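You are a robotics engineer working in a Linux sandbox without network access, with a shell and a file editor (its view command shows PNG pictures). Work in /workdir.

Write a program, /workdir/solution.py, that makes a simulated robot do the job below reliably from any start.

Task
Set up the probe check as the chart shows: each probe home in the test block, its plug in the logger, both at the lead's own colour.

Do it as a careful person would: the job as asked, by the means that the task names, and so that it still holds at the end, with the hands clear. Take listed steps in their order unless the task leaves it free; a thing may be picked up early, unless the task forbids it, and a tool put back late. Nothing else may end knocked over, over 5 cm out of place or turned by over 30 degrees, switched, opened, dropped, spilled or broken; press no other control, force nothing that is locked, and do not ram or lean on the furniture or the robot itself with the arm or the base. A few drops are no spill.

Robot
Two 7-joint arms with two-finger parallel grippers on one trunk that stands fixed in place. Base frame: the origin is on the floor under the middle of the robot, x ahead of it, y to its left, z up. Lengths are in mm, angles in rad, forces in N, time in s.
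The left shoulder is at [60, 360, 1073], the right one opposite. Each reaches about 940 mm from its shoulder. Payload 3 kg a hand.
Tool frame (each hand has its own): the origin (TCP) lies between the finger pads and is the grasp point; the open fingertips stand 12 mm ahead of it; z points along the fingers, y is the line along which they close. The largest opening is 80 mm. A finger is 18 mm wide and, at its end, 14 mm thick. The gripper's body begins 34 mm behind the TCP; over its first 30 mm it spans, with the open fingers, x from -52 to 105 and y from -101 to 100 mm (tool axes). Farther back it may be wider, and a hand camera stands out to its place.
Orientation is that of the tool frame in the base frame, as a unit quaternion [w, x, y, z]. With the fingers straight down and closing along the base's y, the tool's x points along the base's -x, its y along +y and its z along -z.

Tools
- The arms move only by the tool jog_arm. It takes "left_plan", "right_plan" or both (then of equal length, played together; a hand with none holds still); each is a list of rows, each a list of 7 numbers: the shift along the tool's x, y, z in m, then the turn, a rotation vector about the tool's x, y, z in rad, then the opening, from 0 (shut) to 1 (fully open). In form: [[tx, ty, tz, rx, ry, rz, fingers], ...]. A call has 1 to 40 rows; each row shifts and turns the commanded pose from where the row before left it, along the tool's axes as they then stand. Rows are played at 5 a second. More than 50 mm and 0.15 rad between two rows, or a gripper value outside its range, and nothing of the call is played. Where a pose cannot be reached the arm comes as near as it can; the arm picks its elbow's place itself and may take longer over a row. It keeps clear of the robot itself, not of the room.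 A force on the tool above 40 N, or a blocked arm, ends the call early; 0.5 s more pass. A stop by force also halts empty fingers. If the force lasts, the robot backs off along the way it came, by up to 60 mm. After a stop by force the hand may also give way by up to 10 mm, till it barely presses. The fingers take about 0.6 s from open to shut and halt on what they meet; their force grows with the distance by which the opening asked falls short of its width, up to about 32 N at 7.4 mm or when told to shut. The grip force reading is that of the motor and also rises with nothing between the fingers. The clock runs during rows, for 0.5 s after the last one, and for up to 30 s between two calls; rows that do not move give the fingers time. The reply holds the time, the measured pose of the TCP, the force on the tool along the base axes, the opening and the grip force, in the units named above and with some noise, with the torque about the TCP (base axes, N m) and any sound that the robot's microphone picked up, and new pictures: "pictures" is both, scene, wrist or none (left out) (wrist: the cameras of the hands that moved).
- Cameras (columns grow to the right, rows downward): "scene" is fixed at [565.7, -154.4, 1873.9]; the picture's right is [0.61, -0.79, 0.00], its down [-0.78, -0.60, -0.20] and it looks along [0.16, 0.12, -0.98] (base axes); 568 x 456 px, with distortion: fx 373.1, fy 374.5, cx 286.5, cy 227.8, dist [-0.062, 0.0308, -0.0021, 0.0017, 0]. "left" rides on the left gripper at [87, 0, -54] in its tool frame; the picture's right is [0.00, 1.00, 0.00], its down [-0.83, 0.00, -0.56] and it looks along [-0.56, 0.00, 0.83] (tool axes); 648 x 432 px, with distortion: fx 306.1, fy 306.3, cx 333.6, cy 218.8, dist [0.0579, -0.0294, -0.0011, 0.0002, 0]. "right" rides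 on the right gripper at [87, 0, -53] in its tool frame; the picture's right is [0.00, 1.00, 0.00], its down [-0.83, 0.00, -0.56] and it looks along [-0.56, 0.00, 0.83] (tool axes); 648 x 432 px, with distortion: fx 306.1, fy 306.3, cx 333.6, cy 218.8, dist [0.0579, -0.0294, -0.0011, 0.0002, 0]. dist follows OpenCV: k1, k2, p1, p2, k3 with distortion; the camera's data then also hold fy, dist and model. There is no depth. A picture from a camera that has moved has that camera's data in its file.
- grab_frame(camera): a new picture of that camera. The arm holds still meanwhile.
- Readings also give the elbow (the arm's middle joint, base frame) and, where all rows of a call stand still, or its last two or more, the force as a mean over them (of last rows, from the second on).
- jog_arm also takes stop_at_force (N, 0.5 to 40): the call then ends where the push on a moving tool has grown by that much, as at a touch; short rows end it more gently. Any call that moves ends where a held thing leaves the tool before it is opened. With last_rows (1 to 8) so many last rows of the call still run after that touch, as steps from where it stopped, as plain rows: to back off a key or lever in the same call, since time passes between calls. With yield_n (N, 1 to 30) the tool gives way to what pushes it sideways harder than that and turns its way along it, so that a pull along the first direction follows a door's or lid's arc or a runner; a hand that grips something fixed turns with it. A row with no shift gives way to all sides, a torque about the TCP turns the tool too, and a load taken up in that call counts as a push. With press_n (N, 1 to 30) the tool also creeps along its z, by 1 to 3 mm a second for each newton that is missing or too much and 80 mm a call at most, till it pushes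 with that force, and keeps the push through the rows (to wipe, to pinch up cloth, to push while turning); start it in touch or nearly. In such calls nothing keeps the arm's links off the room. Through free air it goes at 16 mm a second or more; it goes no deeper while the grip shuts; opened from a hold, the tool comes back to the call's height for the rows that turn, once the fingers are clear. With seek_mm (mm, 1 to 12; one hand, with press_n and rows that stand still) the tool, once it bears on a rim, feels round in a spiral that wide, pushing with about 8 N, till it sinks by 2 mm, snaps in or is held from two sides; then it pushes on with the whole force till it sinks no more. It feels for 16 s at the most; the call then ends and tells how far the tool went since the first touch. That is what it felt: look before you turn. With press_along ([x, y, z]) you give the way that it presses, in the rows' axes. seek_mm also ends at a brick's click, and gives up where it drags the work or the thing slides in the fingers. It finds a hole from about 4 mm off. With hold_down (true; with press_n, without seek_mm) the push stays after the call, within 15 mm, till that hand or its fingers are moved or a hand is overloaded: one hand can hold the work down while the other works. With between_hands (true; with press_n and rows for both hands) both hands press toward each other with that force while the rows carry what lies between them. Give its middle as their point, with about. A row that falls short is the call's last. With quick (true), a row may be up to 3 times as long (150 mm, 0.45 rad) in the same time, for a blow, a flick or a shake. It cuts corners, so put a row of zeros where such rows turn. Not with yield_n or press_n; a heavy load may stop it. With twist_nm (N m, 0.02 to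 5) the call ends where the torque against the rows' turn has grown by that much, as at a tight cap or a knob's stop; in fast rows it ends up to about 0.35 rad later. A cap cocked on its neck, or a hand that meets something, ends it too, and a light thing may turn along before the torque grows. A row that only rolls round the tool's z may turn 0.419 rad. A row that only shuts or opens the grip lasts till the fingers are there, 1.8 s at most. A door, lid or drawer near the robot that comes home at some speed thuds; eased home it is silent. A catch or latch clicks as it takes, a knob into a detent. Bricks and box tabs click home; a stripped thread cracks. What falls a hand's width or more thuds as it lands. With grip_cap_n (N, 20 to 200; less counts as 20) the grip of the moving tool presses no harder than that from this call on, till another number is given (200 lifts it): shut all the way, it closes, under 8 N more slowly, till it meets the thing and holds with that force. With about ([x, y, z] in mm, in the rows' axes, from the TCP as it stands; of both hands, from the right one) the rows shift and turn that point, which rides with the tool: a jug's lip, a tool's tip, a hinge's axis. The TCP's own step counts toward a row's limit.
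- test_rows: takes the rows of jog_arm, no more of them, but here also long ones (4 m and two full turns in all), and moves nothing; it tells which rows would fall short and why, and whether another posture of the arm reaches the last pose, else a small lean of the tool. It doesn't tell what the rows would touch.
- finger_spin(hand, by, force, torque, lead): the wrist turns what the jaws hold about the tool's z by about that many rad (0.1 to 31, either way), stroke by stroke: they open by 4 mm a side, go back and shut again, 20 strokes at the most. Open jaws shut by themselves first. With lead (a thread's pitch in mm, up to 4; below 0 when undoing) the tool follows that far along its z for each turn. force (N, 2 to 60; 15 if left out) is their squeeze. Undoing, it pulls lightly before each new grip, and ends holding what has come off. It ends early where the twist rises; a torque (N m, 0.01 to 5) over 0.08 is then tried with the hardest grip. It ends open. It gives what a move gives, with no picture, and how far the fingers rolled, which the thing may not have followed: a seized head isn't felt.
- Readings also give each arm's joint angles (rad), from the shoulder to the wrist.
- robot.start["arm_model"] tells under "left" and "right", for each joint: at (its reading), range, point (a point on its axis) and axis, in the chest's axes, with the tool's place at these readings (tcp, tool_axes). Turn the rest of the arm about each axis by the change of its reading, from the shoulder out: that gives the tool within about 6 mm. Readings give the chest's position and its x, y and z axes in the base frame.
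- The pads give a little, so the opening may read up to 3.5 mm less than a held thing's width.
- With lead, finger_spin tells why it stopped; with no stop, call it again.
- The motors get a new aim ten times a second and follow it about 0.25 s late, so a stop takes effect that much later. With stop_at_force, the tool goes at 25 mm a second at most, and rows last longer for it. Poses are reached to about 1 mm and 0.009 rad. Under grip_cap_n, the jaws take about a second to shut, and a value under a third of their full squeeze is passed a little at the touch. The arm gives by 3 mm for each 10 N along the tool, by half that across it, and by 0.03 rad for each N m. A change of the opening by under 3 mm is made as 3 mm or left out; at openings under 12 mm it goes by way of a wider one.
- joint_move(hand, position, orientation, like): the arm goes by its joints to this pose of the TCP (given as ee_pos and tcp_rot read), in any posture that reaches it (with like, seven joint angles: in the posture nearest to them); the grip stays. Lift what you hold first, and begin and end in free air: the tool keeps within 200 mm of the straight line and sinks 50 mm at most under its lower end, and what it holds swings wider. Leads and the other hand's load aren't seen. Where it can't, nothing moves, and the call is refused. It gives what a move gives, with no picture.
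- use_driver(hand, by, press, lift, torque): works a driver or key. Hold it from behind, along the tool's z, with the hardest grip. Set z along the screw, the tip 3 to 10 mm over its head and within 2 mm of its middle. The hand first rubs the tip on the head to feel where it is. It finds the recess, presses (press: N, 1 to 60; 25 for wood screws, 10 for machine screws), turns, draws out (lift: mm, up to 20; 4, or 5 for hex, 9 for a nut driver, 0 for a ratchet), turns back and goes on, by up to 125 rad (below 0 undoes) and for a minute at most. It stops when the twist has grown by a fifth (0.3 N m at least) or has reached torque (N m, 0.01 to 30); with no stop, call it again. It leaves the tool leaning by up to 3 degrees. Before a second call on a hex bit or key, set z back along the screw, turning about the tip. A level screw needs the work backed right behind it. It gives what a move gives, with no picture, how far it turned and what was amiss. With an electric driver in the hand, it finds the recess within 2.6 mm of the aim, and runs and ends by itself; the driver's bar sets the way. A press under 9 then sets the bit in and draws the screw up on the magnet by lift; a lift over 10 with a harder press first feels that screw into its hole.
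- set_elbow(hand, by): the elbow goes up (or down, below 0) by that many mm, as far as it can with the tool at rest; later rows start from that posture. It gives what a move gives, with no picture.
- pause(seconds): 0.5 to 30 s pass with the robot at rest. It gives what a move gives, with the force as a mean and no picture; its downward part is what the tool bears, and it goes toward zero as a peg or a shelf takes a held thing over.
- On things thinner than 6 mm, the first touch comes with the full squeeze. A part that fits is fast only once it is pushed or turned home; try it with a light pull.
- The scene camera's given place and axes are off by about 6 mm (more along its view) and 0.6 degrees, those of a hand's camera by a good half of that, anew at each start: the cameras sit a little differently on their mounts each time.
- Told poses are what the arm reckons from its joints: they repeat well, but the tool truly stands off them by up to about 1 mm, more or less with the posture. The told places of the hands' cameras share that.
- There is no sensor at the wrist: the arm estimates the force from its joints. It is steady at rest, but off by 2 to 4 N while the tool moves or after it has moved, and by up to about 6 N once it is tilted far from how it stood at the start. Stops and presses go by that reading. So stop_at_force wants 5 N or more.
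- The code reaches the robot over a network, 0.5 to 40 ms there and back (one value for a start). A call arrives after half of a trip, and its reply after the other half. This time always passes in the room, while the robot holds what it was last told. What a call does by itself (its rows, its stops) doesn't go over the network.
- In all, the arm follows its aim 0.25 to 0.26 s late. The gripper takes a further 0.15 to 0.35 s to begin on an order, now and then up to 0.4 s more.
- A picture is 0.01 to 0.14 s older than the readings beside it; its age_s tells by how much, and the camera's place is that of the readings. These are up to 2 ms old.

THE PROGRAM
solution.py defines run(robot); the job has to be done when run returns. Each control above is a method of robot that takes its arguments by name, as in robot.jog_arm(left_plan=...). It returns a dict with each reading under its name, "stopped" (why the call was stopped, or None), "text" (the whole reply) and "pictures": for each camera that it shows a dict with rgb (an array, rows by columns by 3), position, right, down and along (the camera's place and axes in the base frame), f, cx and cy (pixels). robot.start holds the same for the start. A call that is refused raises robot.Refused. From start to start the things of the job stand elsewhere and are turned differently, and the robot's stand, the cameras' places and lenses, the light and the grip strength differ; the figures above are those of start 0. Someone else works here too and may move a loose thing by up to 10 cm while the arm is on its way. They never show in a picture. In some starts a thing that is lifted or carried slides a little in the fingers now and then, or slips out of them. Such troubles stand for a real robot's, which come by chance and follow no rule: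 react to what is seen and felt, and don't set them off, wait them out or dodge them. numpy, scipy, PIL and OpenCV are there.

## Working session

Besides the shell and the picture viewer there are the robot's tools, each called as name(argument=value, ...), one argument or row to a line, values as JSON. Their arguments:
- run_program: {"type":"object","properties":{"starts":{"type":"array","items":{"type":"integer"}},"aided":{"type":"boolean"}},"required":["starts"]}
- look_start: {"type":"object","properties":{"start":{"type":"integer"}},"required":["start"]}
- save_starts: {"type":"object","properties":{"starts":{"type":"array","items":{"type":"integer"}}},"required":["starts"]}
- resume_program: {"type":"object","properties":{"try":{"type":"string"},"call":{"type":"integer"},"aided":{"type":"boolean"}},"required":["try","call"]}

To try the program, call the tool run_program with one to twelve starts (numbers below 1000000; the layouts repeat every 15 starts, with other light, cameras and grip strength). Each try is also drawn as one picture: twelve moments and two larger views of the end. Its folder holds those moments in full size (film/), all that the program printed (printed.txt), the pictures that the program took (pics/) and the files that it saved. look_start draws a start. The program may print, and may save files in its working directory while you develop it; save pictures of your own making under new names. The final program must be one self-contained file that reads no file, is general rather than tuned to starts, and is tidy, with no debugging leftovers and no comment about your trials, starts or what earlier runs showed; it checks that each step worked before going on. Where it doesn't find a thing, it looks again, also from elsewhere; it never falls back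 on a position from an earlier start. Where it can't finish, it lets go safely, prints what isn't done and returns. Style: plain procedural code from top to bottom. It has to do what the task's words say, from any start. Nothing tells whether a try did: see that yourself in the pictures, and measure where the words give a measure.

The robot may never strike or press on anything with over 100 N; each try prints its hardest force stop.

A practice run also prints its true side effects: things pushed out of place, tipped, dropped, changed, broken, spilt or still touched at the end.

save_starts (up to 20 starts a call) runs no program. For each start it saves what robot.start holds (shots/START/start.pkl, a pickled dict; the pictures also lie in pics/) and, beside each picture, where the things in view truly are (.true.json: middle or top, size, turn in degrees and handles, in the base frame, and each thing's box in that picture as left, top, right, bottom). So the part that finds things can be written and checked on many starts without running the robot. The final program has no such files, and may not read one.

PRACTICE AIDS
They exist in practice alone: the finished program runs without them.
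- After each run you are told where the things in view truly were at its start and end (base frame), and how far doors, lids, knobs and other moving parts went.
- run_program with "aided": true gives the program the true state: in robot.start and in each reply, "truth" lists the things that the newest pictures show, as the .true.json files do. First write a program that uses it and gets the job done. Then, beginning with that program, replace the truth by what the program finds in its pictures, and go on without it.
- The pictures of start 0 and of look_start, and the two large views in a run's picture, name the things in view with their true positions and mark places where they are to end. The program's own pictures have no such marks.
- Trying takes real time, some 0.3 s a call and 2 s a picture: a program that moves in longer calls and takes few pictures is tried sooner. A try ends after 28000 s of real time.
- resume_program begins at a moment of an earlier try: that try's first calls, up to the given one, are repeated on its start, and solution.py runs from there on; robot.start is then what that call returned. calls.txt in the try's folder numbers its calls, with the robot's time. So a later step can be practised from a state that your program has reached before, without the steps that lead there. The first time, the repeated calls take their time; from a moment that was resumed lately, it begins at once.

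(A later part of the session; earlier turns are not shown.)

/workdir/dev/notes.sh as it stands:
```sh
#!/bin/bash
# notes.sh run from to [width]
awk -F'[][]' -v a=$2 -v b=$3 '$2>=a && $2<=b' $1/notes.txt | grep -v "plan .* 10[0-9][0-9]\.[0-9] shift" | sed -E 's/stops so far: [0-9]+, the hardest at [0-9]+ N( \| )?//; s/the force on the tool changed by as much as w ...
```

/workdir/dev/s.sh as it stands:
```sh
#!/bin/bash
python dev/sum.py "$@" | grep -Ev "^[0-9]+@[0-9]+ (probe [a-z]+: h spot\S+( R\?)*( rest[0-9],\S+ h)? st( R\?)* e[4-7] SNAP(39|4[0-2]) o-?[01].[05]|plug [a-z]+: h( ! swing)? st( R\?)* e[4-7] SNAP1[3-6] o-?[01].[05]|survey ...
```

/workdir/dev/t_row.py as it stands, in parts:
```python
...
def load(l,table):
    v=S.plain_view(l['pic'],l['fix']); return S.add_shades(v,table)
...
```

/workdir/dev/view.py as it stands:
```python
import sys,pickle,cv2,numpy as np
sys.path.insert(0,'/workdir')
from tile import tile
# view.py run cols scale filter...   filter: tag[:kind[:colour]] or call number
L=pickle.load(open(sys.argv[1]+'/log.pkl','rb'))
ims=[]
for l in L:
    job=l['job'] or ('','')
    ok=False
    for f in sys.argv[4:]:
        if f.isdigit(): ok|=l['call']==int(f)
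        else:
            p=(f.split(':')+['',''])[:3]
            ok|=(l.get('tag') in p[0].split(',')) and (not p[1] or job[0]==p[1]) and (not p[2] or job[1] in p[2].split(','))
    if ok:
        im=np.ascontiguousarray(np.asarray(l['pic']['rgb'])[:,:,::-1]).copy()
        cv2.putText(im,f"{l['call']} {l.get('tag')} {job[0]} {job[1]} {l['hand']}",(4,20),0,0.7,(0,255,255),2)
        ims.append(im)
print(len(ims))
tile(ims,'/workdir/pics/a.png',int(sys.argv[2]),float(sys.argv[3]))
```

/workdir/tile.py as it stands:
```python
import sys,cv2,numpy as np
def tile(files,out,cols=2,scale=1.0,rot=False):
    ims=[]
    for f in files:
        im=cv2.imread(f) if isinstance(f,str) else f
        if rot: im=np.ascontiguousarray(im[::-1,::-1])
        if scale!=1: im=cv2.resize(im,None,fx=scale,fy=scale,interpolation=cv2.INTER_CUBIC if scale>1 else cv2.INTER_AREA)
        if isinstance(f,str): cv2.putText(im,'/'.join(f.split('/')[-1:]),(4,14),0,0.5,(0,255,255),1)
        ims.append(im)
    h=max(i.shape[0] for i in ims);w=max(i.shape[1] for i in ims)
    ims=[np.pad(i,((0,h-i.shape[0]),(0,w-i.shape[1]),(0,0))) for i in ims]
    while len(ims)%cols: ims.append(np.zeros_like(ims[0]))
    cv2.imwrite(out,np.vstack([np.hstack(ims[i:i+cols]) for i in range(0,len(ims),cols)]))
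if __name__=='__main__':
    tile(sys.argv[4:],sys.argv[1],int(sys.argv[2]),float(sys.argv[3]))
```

run_program(
  starts=[102,90,76,79,81,87],
  aided=true,
)

```text
start 102: the program ran to its end; ended at 1449 s after 608 calls; force stops 1, the hardest at 40 N; side effects: none; picture: runs/031_start102/film.png
truly, at the start (base frame, mm): red lead middle [706.0, 295.0, 743.0]; red probe middle [729.0, 163.0, 747.0], turned 16.0 degrees; red plug middle [759.0, 195.0, 746.0], turned 18.0 degrees; blue lead middle [829.0, -405.0, 743.0]; blue probe middle [888.0, -286.0, 747.0], turned 147.0 degrees; blue plug middle [908.0, -324.0, 746.0], turned -35.0 degrees; green lead middle [552.0, 360.0, 743.0]; green probe middle [585.0, 231.0, 747.0], turned -157.0 degrees; green plug middle [615.0, 266.0, 746.0], turned 23.0 degrees; yellow lead middle [640.0, -409.0, 743.0]; yellow probe middle [653.0, -276.0, 747.0], turned 166.0 degrees; yellow plug middle [686.0, -305.0, 746.0], turned -14.0 degrees; white lead middle [832.0, 328.0, 743.0]; white probe middle [844.0, 195.0, 747.0], turned -166.0 degrees; white plug middle [880.0, 225.0, 746.0], turned 14.0 degrees; brown lead middle [750.0, -460.0, 743.0]
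truly, at the end (base frame, mm): red lead middle [628.0, 111.0, 768.0]; red probe middle [669.0, 66.0, 762.0], turned -92.0 degrees; red plug middle [753.0, 62.0, 820.0], turned -128.0 degrees; blue lead middle [638.0, 87.0, 769.0]; blue probe middle [669.0, 34.0, 762.0], turned 89.0 degrees; blue plug middle [753.0, 30.0, 820.0], turned 92.0 degrees; green lead middle [622.0, 44.0, 773.0]; green probe middle [668.0, 2.0, 762.0], turned -94.0 degrees; green plug middle [753.0, -2.0, 820.0], turned -101.0 degrees; yellow lead middle [626.0, 20.0, 771.0]; yellow probe middle [668.0, -30.0, 762.0], turned 90.0 degrees; yellow plug middle [753.0, -34.0, 820.0], turned 90.0 degrees; white lead middle [637.0, -123.0, 778.0]; white probe middle [667.0, -62.0, 762.0], turned 89.0 degrees; white plug middle [753.0, -66.0, 820.0], turned 90.0 degrees; brown lead middle [615.0, -137.0, 773.0]
The arm stays as it is: it found no way there; nothing moved
All probes and plugs are home.

start 90: the program ran to its end; ended at 2329 s after 962 calls; force stops 1, the hardest at 40 N; side effects: none; picture: runs/031_start90/film.png
truly, at the start (base frame, mm): red lead middle [753.0, 319.0, 743.0]; red probe middle [718.0, 191.0, 747.0], turned -7.0 degrees; red plug middle [759.0, 206.0, 746.0], turned -7.0 degrees; blue lead middle [903.0, -279.0, 743.0]; blue probe middle [884.0, -147.0, 747.0], turned -180.0 degrees; blue plug middle [922.0, -167.0, 746.0], turned 0.0 degrees; green lead middle [545.0, 278.0, 743.0]; green probe middle [570.0, 146.0, 747.0], turned -160.0 degrees; green plug middle [603.0, 180.0, 746.0], turned 20.0 degrees; yellow lead middle [681.0, -386.0, 743.0]; yellow probe middle [644.0, -258.0, 747.0], turned -170.0 degrees; yellow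 plug middle [685.0, -273.0, 746.0], turned -176.0 degrees; white lead middle [848.0, 341.0, 743.0]; white probe middle [881.0, 211.0, 747.0], turned -157.0 degrees; white plug middle [911.0, 247.0, 746.0], turned 23.0 degrees; brown lead middle [738.0, -379.0, 743.0]
truly, at the end (base frame, mm): red lead middle [595.0, 123.0, 767.0]; red probe middle [647.0, 91.0, 762.0], turned 95.0 degrees; red plug middle [737.0, 106.0, 820.0], turned 100.0 degrees; blue lead middle [603.0, 87.0, 771.0]; blue probe middle [651.0, 59.0, 762.0], turned 94.0 degrees; blue plug middle [738.0, 74.0, 820.0], turned -90.0 degrees; green lead middle [600.0, 69.0, 771.0]; green probe middle [652.0, 27.0, 762.0], turned -88.0 degrees; green plug middle [739.0, 42.0, 820.0], turned 95.0 degrees; yellow lead middle [604.0, 46.0, 771.0]; yellow probe middle [655.0, -5.0, 762.0], turned 94.0 degrees; yellow plug middle [741.0, 10.0, 820.0], turned 93.0 degrees; white lead middle [655.0, -100.0, 789.0]; white probe middle [657.0, -37.0, 762.0], turned 94.0 degrees; white plug middle [741.0, -22.0, 820.0], turned 91.0 degrees; brown lead middle [623.0, -90.0, 789.0]
All probes and plugs are home.

start 76: the program ran to its end; ended at 1431 s after 602 calls; force stops 1, the hardest at 40 N; side effects: none; picture: runs/031_start76/film.png
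truly, at the start (base frame, mm): red lead middle [738.0, 347.0, 743.0]; red probe middle [732.0, 214.0, 747.0], turned 5.0 degrees; red plug middle [768.0, 238.0, 746.0], turned 5.0 degrees; blue lead middle [797.0, -369.0, 743.0]; blue probe middle [830.0, -240.0, 747.0], turned 158.0 degrees; blue plug middle [858.0, -273.0, 746.0], turned -22.0 degrees; green lead middle [562.0, 364.0, 743.0]; green probe middle [567.0, 231.0, 747.0], turned -169.0 degrees; green plug middle [604.0, 259.0, 746.0], turned 11.0 degrees; yellow lead middle [664.0, -366.0, 743.0]; yellow probe middle [640.0, -235.0, 747.0], turned -176.0 degrees; yellow plug middle [679.0, -253.0, 746.0], turned 4.0 degrees; white lead middle [895.0, 376.0, 743.0]; white probe middle [846.0, 252.0, 747.0], turned 165.0 degrees; white plug middle [893.0, 261.0, 746.0], turned -15.0 degrees; brown lead middle [723.0, -389.0, 743.0]
truly, at the end (base frame, mm): red lead middle [614.0, 146.0, 767.0]; red probe middle [667.0, 112.0, 762.0], turned 90.0 degrees; red plug middle [744.0, 102.0, 820.0], turned 91.0 degrees; blue lead middle [641.0, 135.0, 766.0]; blue probe middle [667.0, 80.0, 762.0], turned 90.0 degrees; blue plug middle [743.0, 70.0, 820.0], turned 89.0 degrees; green lead middle [612.0, 86.0, 774.0]; green probe middle [667.0, 48.0, 762.0], turned -91.0 degrees; green plug middle [743.0, 38.0, 820.0], turned -93.0 degrees; yellow lead middle [618.0, 64.0, 772.0]; yellow probe middle [665.0, 16.0, 762.0], turned 90.0 degrees; yellow plug middle [742.0, 6.0, 820.0], turned 89.0 degrees; white lead middle [617.0, -73.0, 776.0]; white probe middle [665.0, -16.0, 762.0], turned 89.0 degrees; white plug middle [741.0, -26.0, 820.0], turned 88.0 degrees; brown lead middle [611.0, -95.0, 770.0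]
All probes and plugs are home.

start 79: the program ran to its end; ended at 1415 s after 594 calls; force stops 1, the hardest at 40 N; side effects: none; picture: runs/031_start79/film.png
truly, at the start (base frame, mm): red lead middle [746.0, 356.0, 743.0]; red probe middle [722.0, 225.0, 747.0], turned -2.0 degrees; red plug middle [762.0, 244.0, 746.0], turned -2.0 degrees; blue lead middle [895.0, -388.0, 743.0]; blue probe middle [869.0, -258.0, 747.0], turned -177.0 degrees; blue plug middle [908.0, -276.0, 746.0], turned 3.0 degrees; green lead middle [591.0, 322.0, 743.0]; green probe middle [567.0, 191.0, 747.0], turned 179.0 degrees; green plug middle [610.0, 210.0, 746.0], turned -1.0 degrees; yellow lead middle [631.0, -406.0, 743.0]; yellow probe middle [664.0, -277.0, 747.0], turned 157.0 degrees; yellow plug middle [692.0, -310.0, 746.0], turned -23.0 degrees; white lead middle [846.0, 361.0, 743.0]; white probe middle [852.0, 228.0, 747.0], turned -168.0 degrees; white plug middle [889.0, 256.0, 746.0], turned 12.0 degrees; brown lead middle [817.0, -320.0, 743.0]
truly, at the end (base frame, mm): red lead middle [596.0, 141.0, 768.0]; red probe middle [652.0, 95.0, 762.0], turned 94.0 degrees; red plug middle [735.0, 124.0, 820.0], turned -92.0 degrees; blue lead middle [618.0, 130.0, 767.0]; blue probe middle [653.0, 63.0, 762.0], turned 93.0 degrees; blue plug middle [737.0, 92.0, 820.0], turned 95.0 degrees; green lead middle [600.0, 80.0, 771.0]; green probe middle [656.0, 31.0, 762.0], turned -88.0 degrees; green plug middle [739.0, 60.0, 820.0], turned 102.0 degrees; yellow lead middle [606.0, 57.0, 771.0]; yellow probe middle [657.0, -1.0, 762.0], turned 93.0 degrees; yellow plug middle [741.0, 28.0, 820.0], turned 96.0 degrees; white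 lead middle [627.0, -77.0, 779.0]; white probe middle [659.0, -33.0, 762.0], turned 93.0 degrees; white plug middle [743.0, -4.0, 820.0], turned -84.0 degrees; brown lead middle [621.0, -102.0, 774.0]
All probes and plugs are home.

start 81: the program ran to its end; ended at 1440 s after 596 calls; force stops 0; side effects: none; picture: runs/031_start81/film.png
truly, at the start (base frame, mm): red lead middle [738.0, 326.0, 743.0]; red probe middle [722.0, 194.0, 747.0], turned 0.0 degrees; red plug middle [760.0, 215.0, 746.0], turned -180.0 degrees; blue lead middle [809.0, -398.0, 743.0]; blue probe middle [818.0, -265.0, 747.0], turned 169.0 degrees; blue plug middle [853.0, -294.0, 746.0], turned 167.0 degrees; green lead middle [593.0, 251.0, 743.0]; green probe middle [564.0, 121.0, 747.0], turned 177.0 degrees; green plug middle [607.0, 139.0, 746.0], turned -3.0 degrees; yellow lead middle [652.0, -420.0, 743.0]; yellow probe middle [650.0, -287.0, 747.0], turned 173.0 degrees; yellow plug middle [686.0, -312.0, 746.0], turned -7.0 degrees; white lead middle [800.0, 344.0, 743.0]; white probe middle [807.0, 210.0, 747.0], turned -166.0 degrees; white plug middle [843.0, 240.0, 746.0], turned 14.0 degrees; brown lead middle [761.0, -402.0, 743.0]
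truly, at the end (base frame, mm): red lead middle [624.0, 92.0, 766.0]; red probe middle [683.0, 49.0, 762.0], turned 91.0 degrees; red plug middle [754.0, 61.0, 820.0], turned 93.0 degrees; blue lead middle [647.0, 80.0, 765.0]; blue probe middle [684.0, 17.0, 762.0], turned 90.0 degrees; blue plug middle [754.0, 29.0, 820.0], turned 91.0 degrees; green lead middle [623.0, 29.0, 770.0]; green probe middle [684.0, -15.0, 762.0], turned -91.0 degrees; green plug middle [755.0, -3.0, 820.0], turned 96.0 degrees; yellow lead middle [630.0, 10.0, 770.0]; yellow probe middle [683.0, -47.0, 762.0], turned 90.0 degrees; yellow plug middle [755.0, -35.0, 820.0], turned 91.0 degrees; white lead middle [629.0, -121.0, 779.0]; white probe middle [683.0, -79.0, 762.0], turned 89.0 degrees; white plug middle [755.0, -67.0, 820.0], turned 90.0 degrees; brown lead middle [629.0, -150.0, 772.0]
All probes and plugs are home.

start 87: the program crashed; ended at 2601 s after 1171 calls; force stops 14, the hardest at 73 N; side effects: none; picture: runs/031_start87/film.png
truly, at the start (base frame, mm): red lead middle [706.0, 295.0, 743.0]; red probe middle [729.0, 163.0, 747.0], turned 16.0 degrees; red plug middle [759.0, 195.0, 746.0], turned 18.0 degrees; blue lead middle [829.0, -405.0, 743.0]; blue probe middle [888.0, -286.0, 747.0], turned 147.0 degrees; blue plug middle [908.0, -324.0, 746.0], turned -35.0 degrees; green lead middle [552.0, 360.0, 743.0]; green probe middle [585.0, 231.0, 747.0], turned -157.0 degrees; green plug middle [615.0, 266.0, 746.0], turned 23.0 degrees; yellow lead middle [640.0, -409.0, 743.0]; yellow probe middle [653.0, -276.0, 747.0], turned 166.0 degrees; yellow plug middle [686.0, -305.0, 746.0], turned -14.0 degrees; white lead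 middle [832.0, 328.0, 743.0]; white probe middle [844.0, 195.0, 747.0], turned -166.0 degrees; white plug middle [880.0, 225.0, 746.0], turned 14.0 degrees; brown lead middle [750.0, -460.0, 743.0]
truly, at the end (base frame, mm): red lead middle [544.0, 138.0, 708.0]; red probe middle [696.0, 67.0, 762.0], turned -98.0 degrees; blue lead middle [680.0, 96.0, 769.0]; blue probe middle [692.0, 35.0, 762.0], turned 82.0 degrees; blue plug middle [754.0, 30.0, 820.0], turned 90.0 degrees; green lead middle [657.0, 63.0, 766.0]; green probe middle [688.0, 3.0, 762.0], turned -99.0 degrees; green plug middle [754.0, -2.0, 820.0], turned 90.0 degrees; yellow lead middle [647.0, 31.0, 773.0]; yellow probe middle [683.0, -28.0, 762.0], turned 82.0 degrees; yellow plug middle [753.0, -34.0, 820.0], turned 91.0 degrees; white lead middle [627.0, -108.0, 775.0]; white probe middle [678.0, -60.0, 762.0], turned 82.0 degrees; white plug middle [754.0, -66.0, 820.0], turned 88.0 degrees; brown lead middle [614.0, -127.0, 776.0]; brown probe middle [675.0, -92.0, 762.0], turned -97.0 degrees
cap
```

```bash
cd /workdir; W=700 dev/s.sh runs/031*; python dev/t_plan.py 3 0.62 $(for r in runs/031_*; do python - $r <<'E'
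import pickle,sys,os
L=pickle.load(open(sys.argv[1]+'/log.pkl','rb'))
print(' '.join(os.path.basename(sys.argv[1])+':'+str(l['call']) for l in [l for l in L if l.get('tag')=='survey' and l['job'] and l['job'][0]=='plug' and l['hand']=='left'][:3]))
E
done) 2>&1 | tail -3
```

```text
## runs/031_start102
55@143 probe purple: h spot[576,-388],2.3 reach63 st e5 SNAP40 o-0.5
180@433 probe red: h spot[640,306],2.2 h spot[654,294],2.2 h spot[604,338],0.1 st e7 SNAP41 o-1.5
243@594 probe brown: h spot[660,-346],0.7 st e7 F40272 SNAP42 o-1.0
385@932 plug blue: ! places [('blu', 319), ('red', 370), ('yel', 170), ('gre', 290) h st e5 SNAP15 o0.0
411@989 plug blue: ! places [('blu', 317), ('red', 361), ('gre', 290) h st e5 SNAP15 o-0.5
437@1047 plug red: ! places [('red', 361), ('gre', 290) h st e6 SNAP15 o-0.5
463@1105 plug green: ! places [('gre', 290) h st e5 SNAP15 o-0.5
489@1164 plug white: ! places [('whi', 184), ('bro', 295), ('pur', 361), ('ora', 273) h st e6 SNAP16 o-0.5
518@1232 plug brown: ! places [('bro', 295), ('pur', 361), ('ora', 273) h st e5 SNAP15 o0.0
544@1297 plug purple: ! places [('pur', 361), ('ora', 273) h st e5 SNAP16 o-0.5
574@1366 plug orange: ! places [('ora', 273) h st e6 SNAP17 o-0.5
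## runs/031_start76
91@228 probe yellow: h spot[596,236],3.5 rest3,572,-46 h st e6 F40131 SNAP40 o0.0
268@639 probe blue: h spot[648,220],3.6 rest5,566,-22 h st e6 ! catch 19 no20 ! deep 20.0 e6 SNAP42 o-1.0
385@922 plug blue: ! places [('blu', 207), ('red', 358), ('yel', 222), ('gre', 308) h st e5 SNAP15 o-0.5
412@986 plug red: ! places [('red', 359), ('yel', 222), ('gre', 308) h st e5 SNAP15 o0.0
438@1045 plug red: ! places [('red', 359), ('gre', 308) h st e5 SNAP16 o-1.0
464@1104 plug green: ! places [('gre', 308) h st e5 SNAP15 o-0.5
490@1163 plug white: ! places [('whi', 208), ('bro', 289), ('pur', 269), ('ora', 393) h st e5 SNAP15 o-0.5
517@1226 plug brown: ! places [('bro', 288), ('pur', 269), ('ora', 393) h st e5 SNAP16 o-1.0
543@1286 plug purple: ! places [('pur', 270), ('ora', 394) h st e5 SNAP15 o-1.0
569@1344 plug orange: ! places [('ora', 393) h st e5 SNAP15 o0.5
## runs/031_start79
19@59 probe orange: h spot[592,-316],1.2 st e7 F4046 SNAP39 o0.0
368@883 plug blue: ! places [('blu', 217), ('red', 349), ('yel', 212), ('gre', 300) h st e5 SNAP15 o-0.5
395@944 plug red: ! places [('red', 349), ('yel', 212), ('gre', 300) h ! aside 58.0 [-4. 17. 0. h st e5 SNAP15 o0.0
430@1021 plug red: ! places [('red', 348), ('gre', 300) h st e5 SNAP15 o0.5
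456@1080 plug green: ! places [('gre', 300) h st e5 SNAP15 o-0.5
482@1140 plug white: ! places [('whi', 189), ('bro', 279), ('pur', 231), ('ora', 288) h st e5 SNAP16 o0.0
509@1206 plug brown: ! places [('bro', 279), ('pur', 231), ('ora', 288) h st e5 SNAP15 o-1.0
535@1266 plug purple: ! places [('pur', 231), ('ora', 288) h st e5 SNAP16 o-0.5
561@1326 plug orange: ! places [('ora', 288) h st e5 SNAP15 o-0.5
## runs/031_start81
371@901 plug blue: ! places [('blu', 247), ('red', 365), ('yel', 216), ('gre', 303) h st e5 SNAP15 o-1.0
397@957 plug red: ! places [('red', 365), ('yel', 216), ('gre', 303) h st e5 SNAP15 o-0.5
423@1015 plug red: ! places [('red', 362), ('gre', 303) h st e6 SNAP16 o-0.5
449@1074 plug green: ! places [('gre', 303) h st e5 SNAP15 o-0.5
476@1136 plug white: ! places [('whi', 229), ('bro', 293), ('pur', 219), ('ora', 361) h ! aside 140.0 [13. 14. 0. h st e5 SNAP16 o-0.5
511@1223 plug brown: ! places [('bro', 293), ('pur', 219), ('ora', 361) h st e5 SNAP16 o-1.0
537@1285 plug purple: ! places [('pur', 219), ('ora', 361) h st e5 SNAP15 o-1.0
563@1350 plug orange: ! places [('ora', 361) h st e5 SNAP15 o1.0
## runs/031_start87
55@142 probe purple: h spot[572,-402],2.4 reach63 st e7 SNAP41 o0.5
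181@442 probe red: h h spot[610,296],2.5 F40191 h h spot[610,296],2.4 h ! aside 63.0 [-20. 16. 0. H? spot[610,336],0.1 THUD220 H? st H? H? H? e6 F40237 F40240 F40243 F40247 F40251 F40256 F40260 F40264 F40270 F40275 no47 R? H? ! deep 47.0 R? H? H? H? H? H? e6 no39 H? ! deep 39.0 LOST298 o33.0? o33.5? o32.5? h st e5 SNAP41 o-0.5
475@1100 plug blue: ! places [('blu', 262), ('red', 355), ('yel', 271), ('gre', 184) h ! aside 56.0 [15. -5. 0. h rest3,722,206 h st e5 SNAP15 o0.0
520@1209 plug blue: ! places [('blu', 264), ('red', 355), ('gre', 184) h st e5 SNAP15 o-1.5
546@1269 plug blue: ! places [('blu', 264), ('red', 355) h st e5 SNAP15 o-0.5
572@1330 plug red: ! places [('red', 355) reach585 h spot[626,196],9.9 reach625 h spot[748,192],7.1 reach664 h spot[708,136],18.3 reach703 h spot[602,156],14.8 reach742 h spot[710,128],19.8 reach779 h spot[598,150],15.7 reach817 h spot[710,126],20.5 reach854 h spot[714,134],17.2 F40880 reach891 h spot[712,132],18.2
919@2040 plug white: ! places [('whi', 188), ('bro', 282), ('pur', 377), ('ora', 297) h st e5 SNAP15 o0.0
946@2104 plug brown: ! places [('bro', 282), ('pur', 377), ('ora', 297) h st e6 SNAP16 o-0.5
972@2163 plug purple: ! places [('pur', 377), ('ora', 297) h st e5 SNAP15 o-0.5
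998@2225 plug orange: ! places [('ora', 297) h st e5 SNAP15 o-0.5
1024@2283 check : o-0.5 o-1.0 o-1.0 o-1.5 o-1.0 o-0.5 o-0.5 o0.0 o-1.0 o-0.5 o-0.5 o-0.5 o0.0 o-1.0 o-1.0
1030@2304 plug red: ! places [('red', 214) reach1044 h spot[608,142],16.3 F401069 reach1081 h spot[622,166],11.7 reach1119 h spot[616,160],12.4 F401144 reach1156
## runs/031_start90
55@145 probe green: h spot[592,304],1.0 st e7 F4083 SNAP43 o0.0
323@768 probe blue: h spot[816,-380],2.0 h spot[636,232],3.0 rest7,578,74 h ! aside 55.0 [18. -1. 0. h H? H? st rest42,578,74 h st e5 SNAP41 o-1.0
414@1012 plug blue: ! places [('blu', 243), ('red', 360), ('yel', 207), ('gre', 297) h st e6 SNAP15 o-0.5
440@1071 plug red: ! places [('red', 360), ('yel', 206), ('gre', 297) h st e5 SNAP15 o-0.5
466@1130 plug red: ! places [('red', 356), ('gre', 297) h st e5 SNAP16 o-1.0
492@1192 plug green: ! places [('gre', 297) h st e5 SNAP15 o-0.5
518@1253 plug white: ! places [('whi', 264), ('bro', 286), ('pur', 305), ('ora', 352) h ! aside 167.0 [-10. -15. 0. h ! refused True 13.0 h ! aside 136.0 [ -3. -17. 0. h st e4 SNAP14 o0.5
570@1396 plug brown: ! places [('bro', 286), ('pur', 305), ('ora', 352) reach596 h spot[560,-14],19.9 reach636 h spot[560,-14],15.6 DROP650 reach675 h spot[560,-14],20.4 h spot[560,-16],21.3 reach741 h h spot[566,-30],23.4 h spot[560,-18],21.4 reach806 h spot[560,-16],21.3 h spot[560,-16],21.3 reach844 h h spot[560,-20],21.6
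870@2091 plug purple: THUD871 ! moved probe [-2. -7. -0. 0.] ! places [('pur', 300), ('ora', 344) h ! run up [ 5.6 7.1 10.2 13.5 14.4 12.3 7.6 st e6 SNAP16 o-0.5
896@2153 plug orange: ! places [('ora', 344) h st e5 SNAP15 o-0.5
922@2213 check : o0.0 o-1.0 o-0.5 o-1.0 o-0.5 o-0.5 o-0.5 o-0.5 o-1.0 o-1.0 o1.5 o-0.5 o0.5 o-1.0 o-1.0
929@2238 plug brown: ! places [('bro', 238) h st e5 SNAP16 o-0.5
```

View /workdir/pics/a.png

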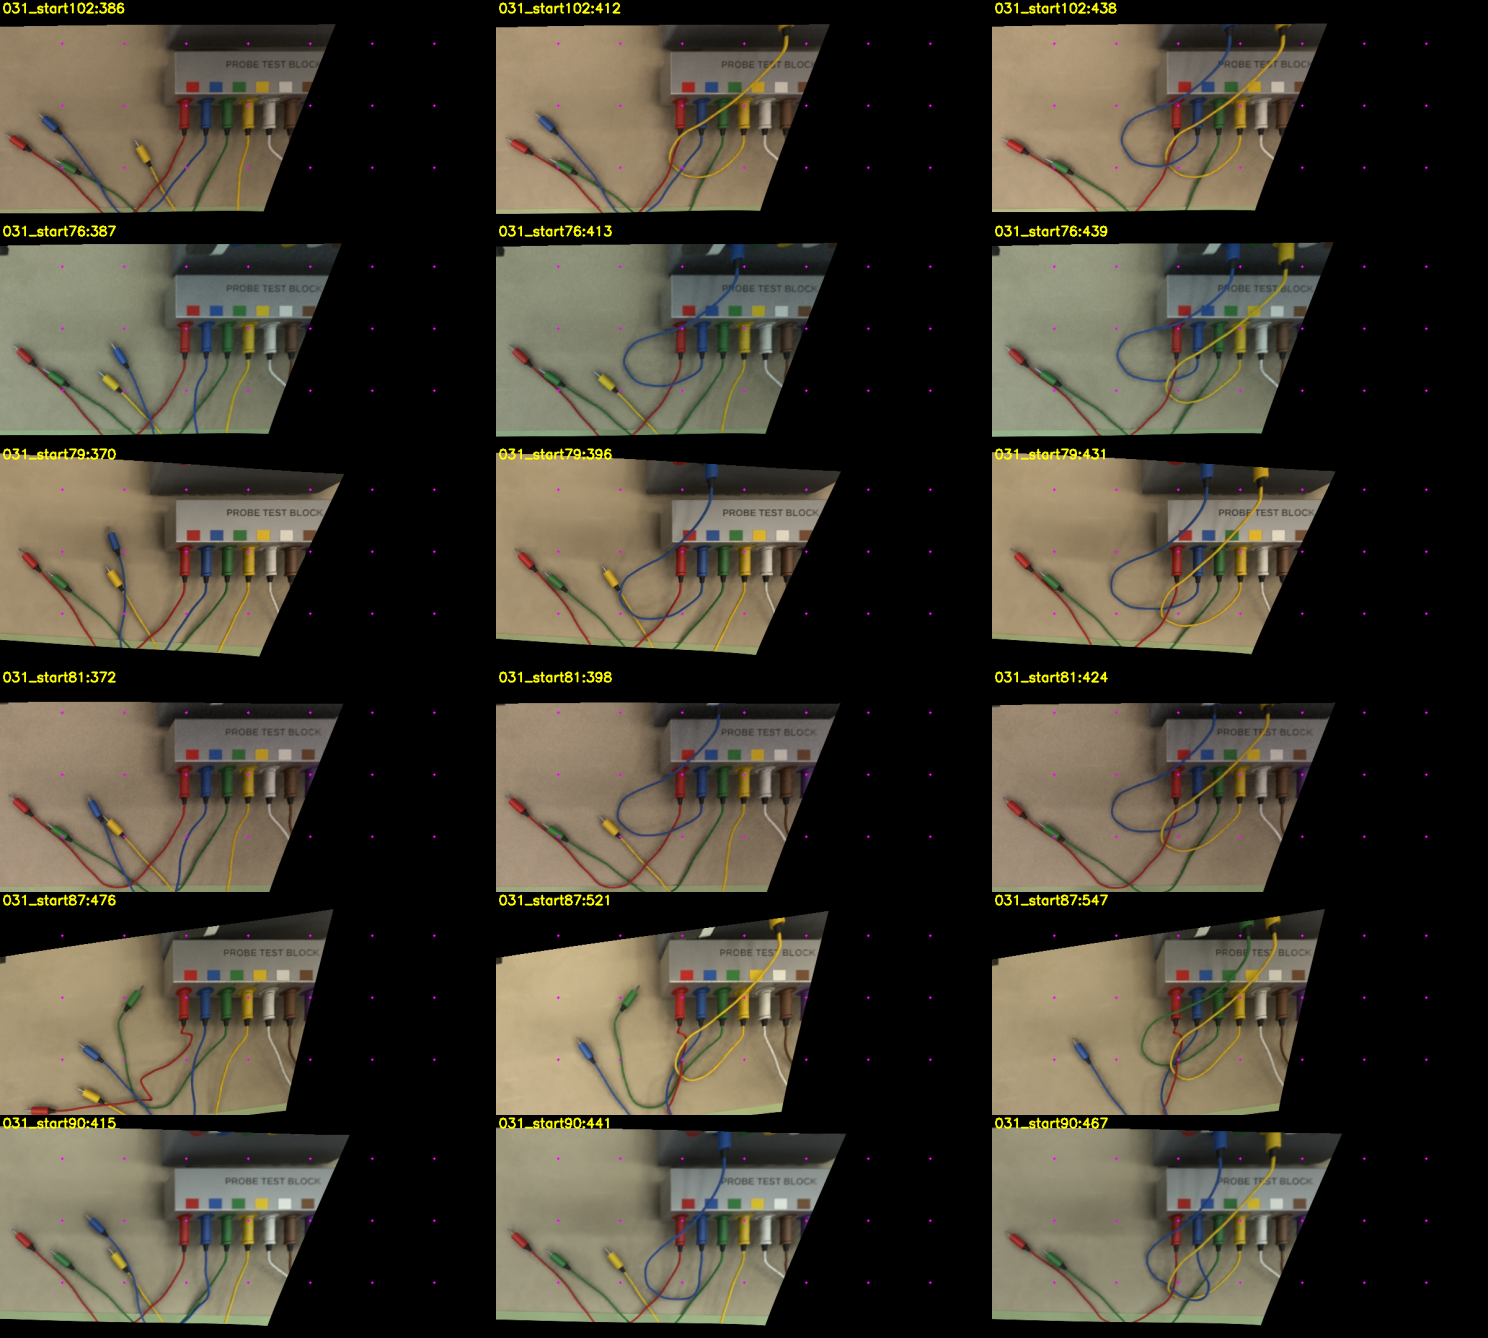

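```bash
cd /workdir; python - <<'E'
import pickle
for run,a,b in (('031_start90',518,640),('031_start87',181,330),('031_start87',572,670)):
    L=pickle.load(open('runs/'+run+'/log.pkl','rb'))
    print(run,[(l['call'],l.get('tag')) for l in L if a<=l['call']<=b])
    col='brown' if '90' in run else 'red'
    for l in L:
        if a<=l['call']<=b and l.get('truth'):
            t=[(t['name'],[round(v) for v in t.get('centre',t.get('middle',[]))]) for t in l['truth'] if t['name'] in (col+' plug',col+' probe')]
            if t: print('  ',l['call'],l.get('tag'),t)
E
```

```text
031_start90 [(518, 'socket'), (520, 'survey'), (521, 'hover'), (529, 'hover'), (537, 'search'), (538, 'hover'), (546, 'hover'), (551, 'lifted'), (552, 'high'), (556, 'near'), (557, 'near'), (560, 'entered'), (570, 'socket'), (571, 'survey'), (572, 'hover'), (574, 'search'), (576, 'search'), (578, 'search'), (580, 'search'), (582, 'search'), (584, 'search'), (586, 'search'), (588, 'search'), (591, 'search'), (593, 'search'), (595, 'search'), (597, 'search'), (599, 'search'), (601, 'search'), (604, 'search'), (605, 'hover'), (611, 'tugged'), (615, 'search'), (617, 'search'), (619, 'search'), (621, 'search'), (623, 'search'), (625, 'search'), (627, 'search'), (631, 'search'), (633, 'search'), (635, 'search'), (637, 'search'), (639, 'search')]
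031_start87 [(181, 'socket'), (182, 'survey'), (183, 'hover'), (185, 'search'), (186, 'hover'), (192, 'tugged'), (196, 'search'), (197, 'hover'), (201, 'search'), (202, 'hover'), (209, 'tugged'), (213, 'search'), (214, 'hover'), (219, 'lifted'), (224, 'high'), (228, 'near'), (229, 'near'), (232, 'entered'), (278, 'deep'), (280, 'near'), (281, 'near'), (282, 'near'), (283, 'near'), (286, 'entered'), (297, 'deep'), (302, 'socket'), (303, 'socket'), (304, 'socket'), (306, 'search'), (307, 'hover'), (312, 'lifted'), (313, 'high'), (317, 'near'), (318, 'near'), (321, 'entered')]
   181 socket [('red probe', [709, 98, 747]), ('red plug', [796, 165, 747])]
   182 survey [('red probe', [709, 98, 747]), ('red plug', [796, 165, 747])]
   183 hover [('red probe', [709, 98, 747]), ('red plug', [796, 165, 747])]
   185 search [('red probe', [709, 98, 747]), ('red plug', [796, 165, 747])]
   186 hover [('red probe', [709, 98, 747]), ('red plug', [796, 165, 747])]
   192 tugged [('red probe', [705, 124, 760]), ('red plug', [798, 168, 747])]
   196 search [('red probe', [711, 124, 748]), ('red plug', [799, 169, 747])]
   197 hover [('red probe', [711, 124, 748]), ('red plug', [799, 169, 747])]
   201 search [('red probe', [711, 124, 748]), ('red plug', [799, 169, 747])]
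   202 hover [('red probe', [711, 124, 748]), ('red plug', [799, 169, 747])]
   209 tugged [('red probe', [654, 247, 754]), ('red plug', [795, 182, 747])]
   213 search [('red probe', [661, 255, 755]), ('red plug', [795, 181, 747])]
   214 hover [('red probe', [661, 255, 755]), ('red plug', [795, 181, 747])]
   219 lifted [('red probe', [650, 256, 814]), ('red plug', [786, 187, 747])]
   224 high [('red probe', [583, 67, 835]), ('red plug', [561, 314, 747])]
   228 near [('red probe', [598, 68, 771]), ('red plug', [559, 315, 747])]
   229 near [('red probe', [605, 68, 770]), ('red plug', [559, 315, 747])]
   232 entered [('red probe', [620, 68, 770]), ('red plug', [559, 315, 747])]
   278 deep [('red probe', [657, 60, 755]), ('red plug', [561, 311, 747])]
   280 near [('red probe', [594, 68, 769]), ('red plug', [560, 311, 747])]
   281 near [('red probe', [601, 67, 769]), ('red plug', [560, 311, 747])]
   282 near [('red probe', [624, 77, 770]), ('red plug', [560, 312, 747])]
   283 near [('red probe', [627, 76, 769]), ('red plug', [560, 312, 747])]
   286 entered [('red probe', [641, 74, 770]), ('red plug', [560, 312, 747])]
   297 deep [('red probe', [658, 72, 765]), ('red plug', [559, 312, 747])]
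   302 socket [('red probe', [659, 78, 747]), ('red plug', [560, 312, 747])]
   303 socket [('red probe', [659, 78, 747]), ('red plug', [560, 312, 747])]
   304 socket [('red probe', [659, 78, 747]), ('red plug', [560, 312, 747])]
   306 search [('red probe', [659, 78, 747]), ('red plug', [560, 312, 747])]
   307 hover [('red probe', [659, 78, 747]), ('red plug', [560, 312, 747])]
   312 lifted [('red probe', [654, 79, 806]), ('red plug', [562, 311, 747])]
   313 high [('red probe', [627, 77, 828]), ('red plug', [563, 310, 747])]
   317 near [('red probe', [640, 75, 764]), ('red plug', [560, 311, 747])]
   318 near [('red probe', [648, 74, 763]), ('red plug', [560, 311, 747])]
   321 entered [('red probe', [661, 72, 763]), ('red plug', [560, 311, 747])]
031_start87 [(572, 'socket'), (573, 'survey'), (574, 'hover'), (576, 'search'), (578, 'search'), (580, 'search'), (582, 'search'), (584, 'search'), (586, 'search'), (588, 'search'), (590, 'search'), (593, 'search'), (595, 'search'), (597, 'search'), (599, 'search'), (601, 'search'), (603, 'search'), (606, 'search'), (607, 'hover'), (614, 'tugged'), (618, 'search'), (620, 'search'), (622, 'search'), (624, 'search'), (626, 'search'), (628, 'search'), (630, 'search'), (633, 'search'), (635, 'search'), (637, 'search'), (639, 'search'), (641, 'search'), (643, 'search'), (646, 'search'), (647, 'hover'), (653, 'tugged'), (657, 'search'), (659, 'search'), (661, 'search'), (663, 'search'), (665, 'search'), (667, 'search'), (669, 'search')]
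   572 socket [('red probe', [697, 67, 762]), ('red plug', [506, 99, 549])]
   573 survey [('red probe', [697, 67, 762]), ('red plug', [506, 99, 549])]
   574 hover [('red probe', [697, 67, 762]), ('red plug', [506, 99, 549])]
   576 search [('red probe', [697, 67, 762]), ('red plug', [506, 99, 549])]
   578 search [('red probe', [697, 67, 762]), ('red plug', [506, 99, 549])]
   580 search [('red probe', [697, 67, 762]), ('red plug', [506, 99, 549])]
   582 search [('red probe', [697, 67, 762]), ('red plug', [506, 99, 549])]
   584 search [('red probe', [697, 67, 762]), ('red plug', [506, 99, 549])]
   586 search [('red probe', [697, 67, 762]), ('red plug', [506, 99, 549])]
   588 search [('red probe', [697, 67, 762]), ('red plug', [506, 99, 549])]
   590 search [('red probe', [697, 67, 762]), ('red plug', [506, 99, 549])]
   593 search [('red probe', [697, 67, 762]), ('red plug', [506, 99, 549])]
   595 search [('red probe', [697, 67, 762]), ('red plug', [506, 99, 549])]
   597 search [('red probe', [697, 67, 762]), ('red plug', [506, 99, 549])]
   599 search [('red probe', [697, 67, 762]), ('red plug', [506, 99, 549])]
   601 search [('red probe', [697, 67, 762]), ('red plug', [506, 99, 549])]
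   603 search [('red probe', [697, 67, 762]), ('red plug', [506, 99, 549])]
   606 search [('red probe', [697, 67, 762]), ('red plug', [506, 99, 549])]
   607 hover [('red probe', [697, 67, 762]), ('red plug', [506, 99, 549])]
   614 tugged [('red probe', [697, 67, 762]), ('red plug', [496, 165, 639])]
   618 search [('red probe', [697, 67, 762]), ('red plug', [505, 165, 551])]
   620 search [('red probe', [697, 67, 762]), ('red plug', [505, 165, 551])]
   622 search [('red probe', [697, 67, 762]), ('red plug', [505, 165, 551])]
   624 search [('red probe', [697, 67, 762]), ('red plug', [505, 165, 551])]
   626 search [('red probe', [697, 67, 762]), ('red plug', [505, 165, 551])]
   628 search [('red probe', [697, 67, 762]), ('red plug', [505, 165, 551])]
   630 search [('red probe', [697, 67, 762]), ('red plug', [505, 165, 551])]
   633 search [('red probe', [697, 67, 762]), ('red plug', [505, 165, 551])]
   635 search [('red probe', [697, 67, 762]), ('red plug', [505, 165, 551])]
   637 search [('red probe', [697, 67, 762]), ('red plug', [505, 165, 551])]
   639 search [('red probe', [697, 67, 762]), ('red plug', [505, 165, 551])]
   641 search [('red probe', [697, 67, 762]), ('red plug', [505, 165, 551])]
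   643 search [('red probe', [697, 67, 762]), ('red plug', [505, 165, 551])]
   646 search [('red probe', [697, 67, 762]), ('red plug', [505, 165, 551])]
   647 hover [('red probe', [697, 67, 762]), ('red plug', [505, 165, 551])]
   653 tugged [('red probe', [696, 67, 762]), ('red plug', [508, 168, 599])]
   657 search [('red probe', [696, 67, 762]), ('red plug', [505, 164, 548])]
   659 search [('red probe', [696, 67, 762]), ('red plug', [505, 164, 548])]
   661 search [('red probe', [696, 67, 762]), ('red plug', [505, 164, 548])]
   663 search [('red probe', [696, 67, 762]), ('red plug', [505, 164, 548])]
   665 search [('red probe', [696, 67, 762]), ('red plug', [505, 164, 548])]
   667 search [('red probe', [696, 67, 762]), ('red plug', [505, 164, 548])]
   669 search [('red probe', [696, 67, 762]), ('red plug', [505, 164, 548])]
```

```bash
cd /workdir; python dev/view.py runs/031_start87 3 0.75 182 186 192 209 214 219 224 229 232 278 302 307 >/dev/null; cp pics/a.png pics/b.png; python dev/view.py runs/031_start90 3 0.75 520 521 529 537 538 546 551 552 570 571 605 611 > /dev/null; dev/notes.sh runs/031_start87 213 236 220
```

```text
[213] l 542.7 [662.6 206.8 939.8] [0. -10. 0.2] err F [-0.3, 0.1, 2.0] o 79.9 
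[213] plan left 0.0 shift 1.0 slant 0 [-48. 12. 0.] open 25 depth 7.5 room 29 spare 223 True
[214] l 547.6 [639.9 281.4 837.9] [-48.2 12.1 -0.] err [0.1 -0.6 0.1] F [-0.2, -0.3, 2.0] o 29.9 
[214] hover [656.6 259.28 747.3 -0.89 0.]
[214] plan left 13.2 shift 5.0 slant 45 [-6. 12. 0.] open 49 depth 7.5 room 29 spare 223 True
[214] crowd 63.0 []
[214] ! aside 63.0 [-20. 16. 0.] 37.0 [39.6 39.6]
[215] l 552.0 [646.7 257.6 813.1] [-5.7 11.9 0.2] err [0.9 0.8 -0.2] F [0.5, 0.8, 1.3] o 49.0 
[216] l 553.3 [653. 255.7 776.1] [-6.2 12.2 -0.1] err [-0.7 -0.3 -0.] F [-0.2, -0.6, 1.1] o 49.0 
[217] l 555.0 [657.7 255.5 754.9] [-5.6 12.1 -0.1] err [-0.5 -0.1 0.3] F [0.6, -0.4, 3.3] o 49.0 
[218] l 557.0 [657.5 255.8 755.] [-5.7 11.8 0.] err F [-0.1, 0.2, 2.3] o 13.9 
[219] l 559.1 [654. 256. 814.1] [-5.7 11.8 0.] err [0.6 -0.2 -0.5] F [1.0, -0.9, 1.8] o 13.9 
[219] hold [5.2 0.55 5.64] yaw 1.11 pitch 11.15 share 0.42
[219] spot [610. 336. 743.] 0.1
[220] l 565.6 [832.9 170.9 1240.] [-13.3 45.5 -0.3] err [0.1 -0. 0.] F [2.6, -0.8, 1.7] o 13.9 heard: thud | 
[221] l 569.4 [676.7 372.9 1240.3] [0.7 21.3 -0.] err [0.3 0.8 0.3] F [0.6, -0.3, 0.8] o 13.9 
[222] l 573.1 [603.5 314.9 1069.2] [-4.7 20.1 0.] err [0.4 0.4 -0.8] F [1.5, 1.0, 2.1] o 13.9 
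[223] l 576.8 [573.2 67.6 890.4] [-0. 12.3 0.2] err [0.2 0.5 0.4] F [0.7, 0.3, 2.5] o 13.9 
[224] l 578.7 [585.8 67.3 834.6] [-1. 11.8 -0.1] err [-0.8 -0.9 -0.8] F [-0.2, -1.0, 2.2] o 13.9 
[224] row (([-0.27, 0.13, -0.1 , -0.]), 220)
[224] hold [2.46 0.06 7.49] yaw -0.05 pitch 9.58 share 0.34
[224] steady [699.74 -69.62 803.75] 142 0 28 133.2955215459234
[225] r 583.0 [699.5 -76. 813.2] [-0.9 -0. 30.5] err [-0.1 -0.4 -0.5] F [0.6, -1.1, 1.4] o 0.0 
[226] r 585.0 [700.3 -70.2 803.3] [-0.9 -0. 30.4] err [0.6 -0.6 5.6] F [0.4, 0.3, 2.2] o 0.0 stopped in row 6 (right hand): TOUCH
[227] r 586.9 [700.1 -70. 803.1] [-0.9 0.6 30.2] err F [0.4, 0.3, 26.4] o 0.0 
[228] l 589.9 [601.4 68.4 770.7] [-1. 11.8 -0.1] err [-0. 0.3 0.4] F [1.2, -0.8, 2.0] H[0.4, 0.5, 26.4] o 13.9 
[228] row (([0.14, 0.03, 0.09, -0.]), 109)
[228] hold [4.52 -0.05 5.02] yaw -0.22 pitch 9.46 share 0.31
[228] offset [-15.23 0.15 0.35] 0.0
[229] l 591.9 [608.6 68.2 770.] [-1. 11.8 -0.1] err [-0. 0.1 -0.4] F [0.1, 0.0, 1.2] H[0.2, 0.4, 26.4] o 13.9 
[229] row (([0.02, 0.09, 0.07, -0.]), 103)
[229] hold [2.93 0.1 6.44] yaw -0.14 pitch 7.58 share 0.32
[229] offset [-8.07 -0.01 -0.43] 0.0
[230] l 593.4 [612.2 68.4 771.] [-1. 11.8 -0.2] err [0.5 0.2 0.6] F [0.1, -0.6, 2.1] H[0.4, 0.4, 25.9] o 13.9 
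[230] offset [-4.47 0.22 0.57]
[231] l 594.3 [613.9 67.8 769.9] [-1. 11.8 -0.1] err [-0.8 -0.3 -0.5] F [-0.1, -0.6, 1.8] H[0.1, 0.4, 26.3] o 13.9 
[231] offset [-2.76 -0.32 -0.53]
[232] l 596.1 [623.2 67.8 769.6] [-1. 11.8 -0.1] err [0.5 -0. -0.6] F [-0.2, -0.5, 0.4] H[0.3, 0.1, 26.5] o 13.9 
[232] row (([0.11, -0.18, -0.02, 0.]), 87)
[232] hold [3.95 -0.14 6.13] yaw -0.37 pitch 10.0 share 0.28
[232] entered [6.47 0.03 -0.8]
[233] l 597.4 [623.2 67.8 769.6] [-1. 11.8 -0.1] err [0. 0. 0.] F [-0.1, -0.6, 0.4] H[0.4, 0.4, 26.4] o 13.9 
[234] l 598.5 [627.3 67.9 769.9] [-1. 11.8 -0.2] err [-0.4 0.2 0.3] F [0.1, 0.7, 2.1] H[0.2, 0.3, 26.5] o 13.9 
[235] l 599.6 [632.2 68.4 770.2] [-1. 11.8 -0.1] err [0.4 0.6 0.3] F [0.3, -1.0, 2.3] H[0.2, 0.5, 26.5] o 13.9 
[236] l 600.7 [633.2 67.5 770.1] [-1. 11.6 -0.] err [-3.5 -0.8 -0.2] F [-7.9, 0.9, 3.6] H[0.9, 0.7, 25.8] o 13.9 
```

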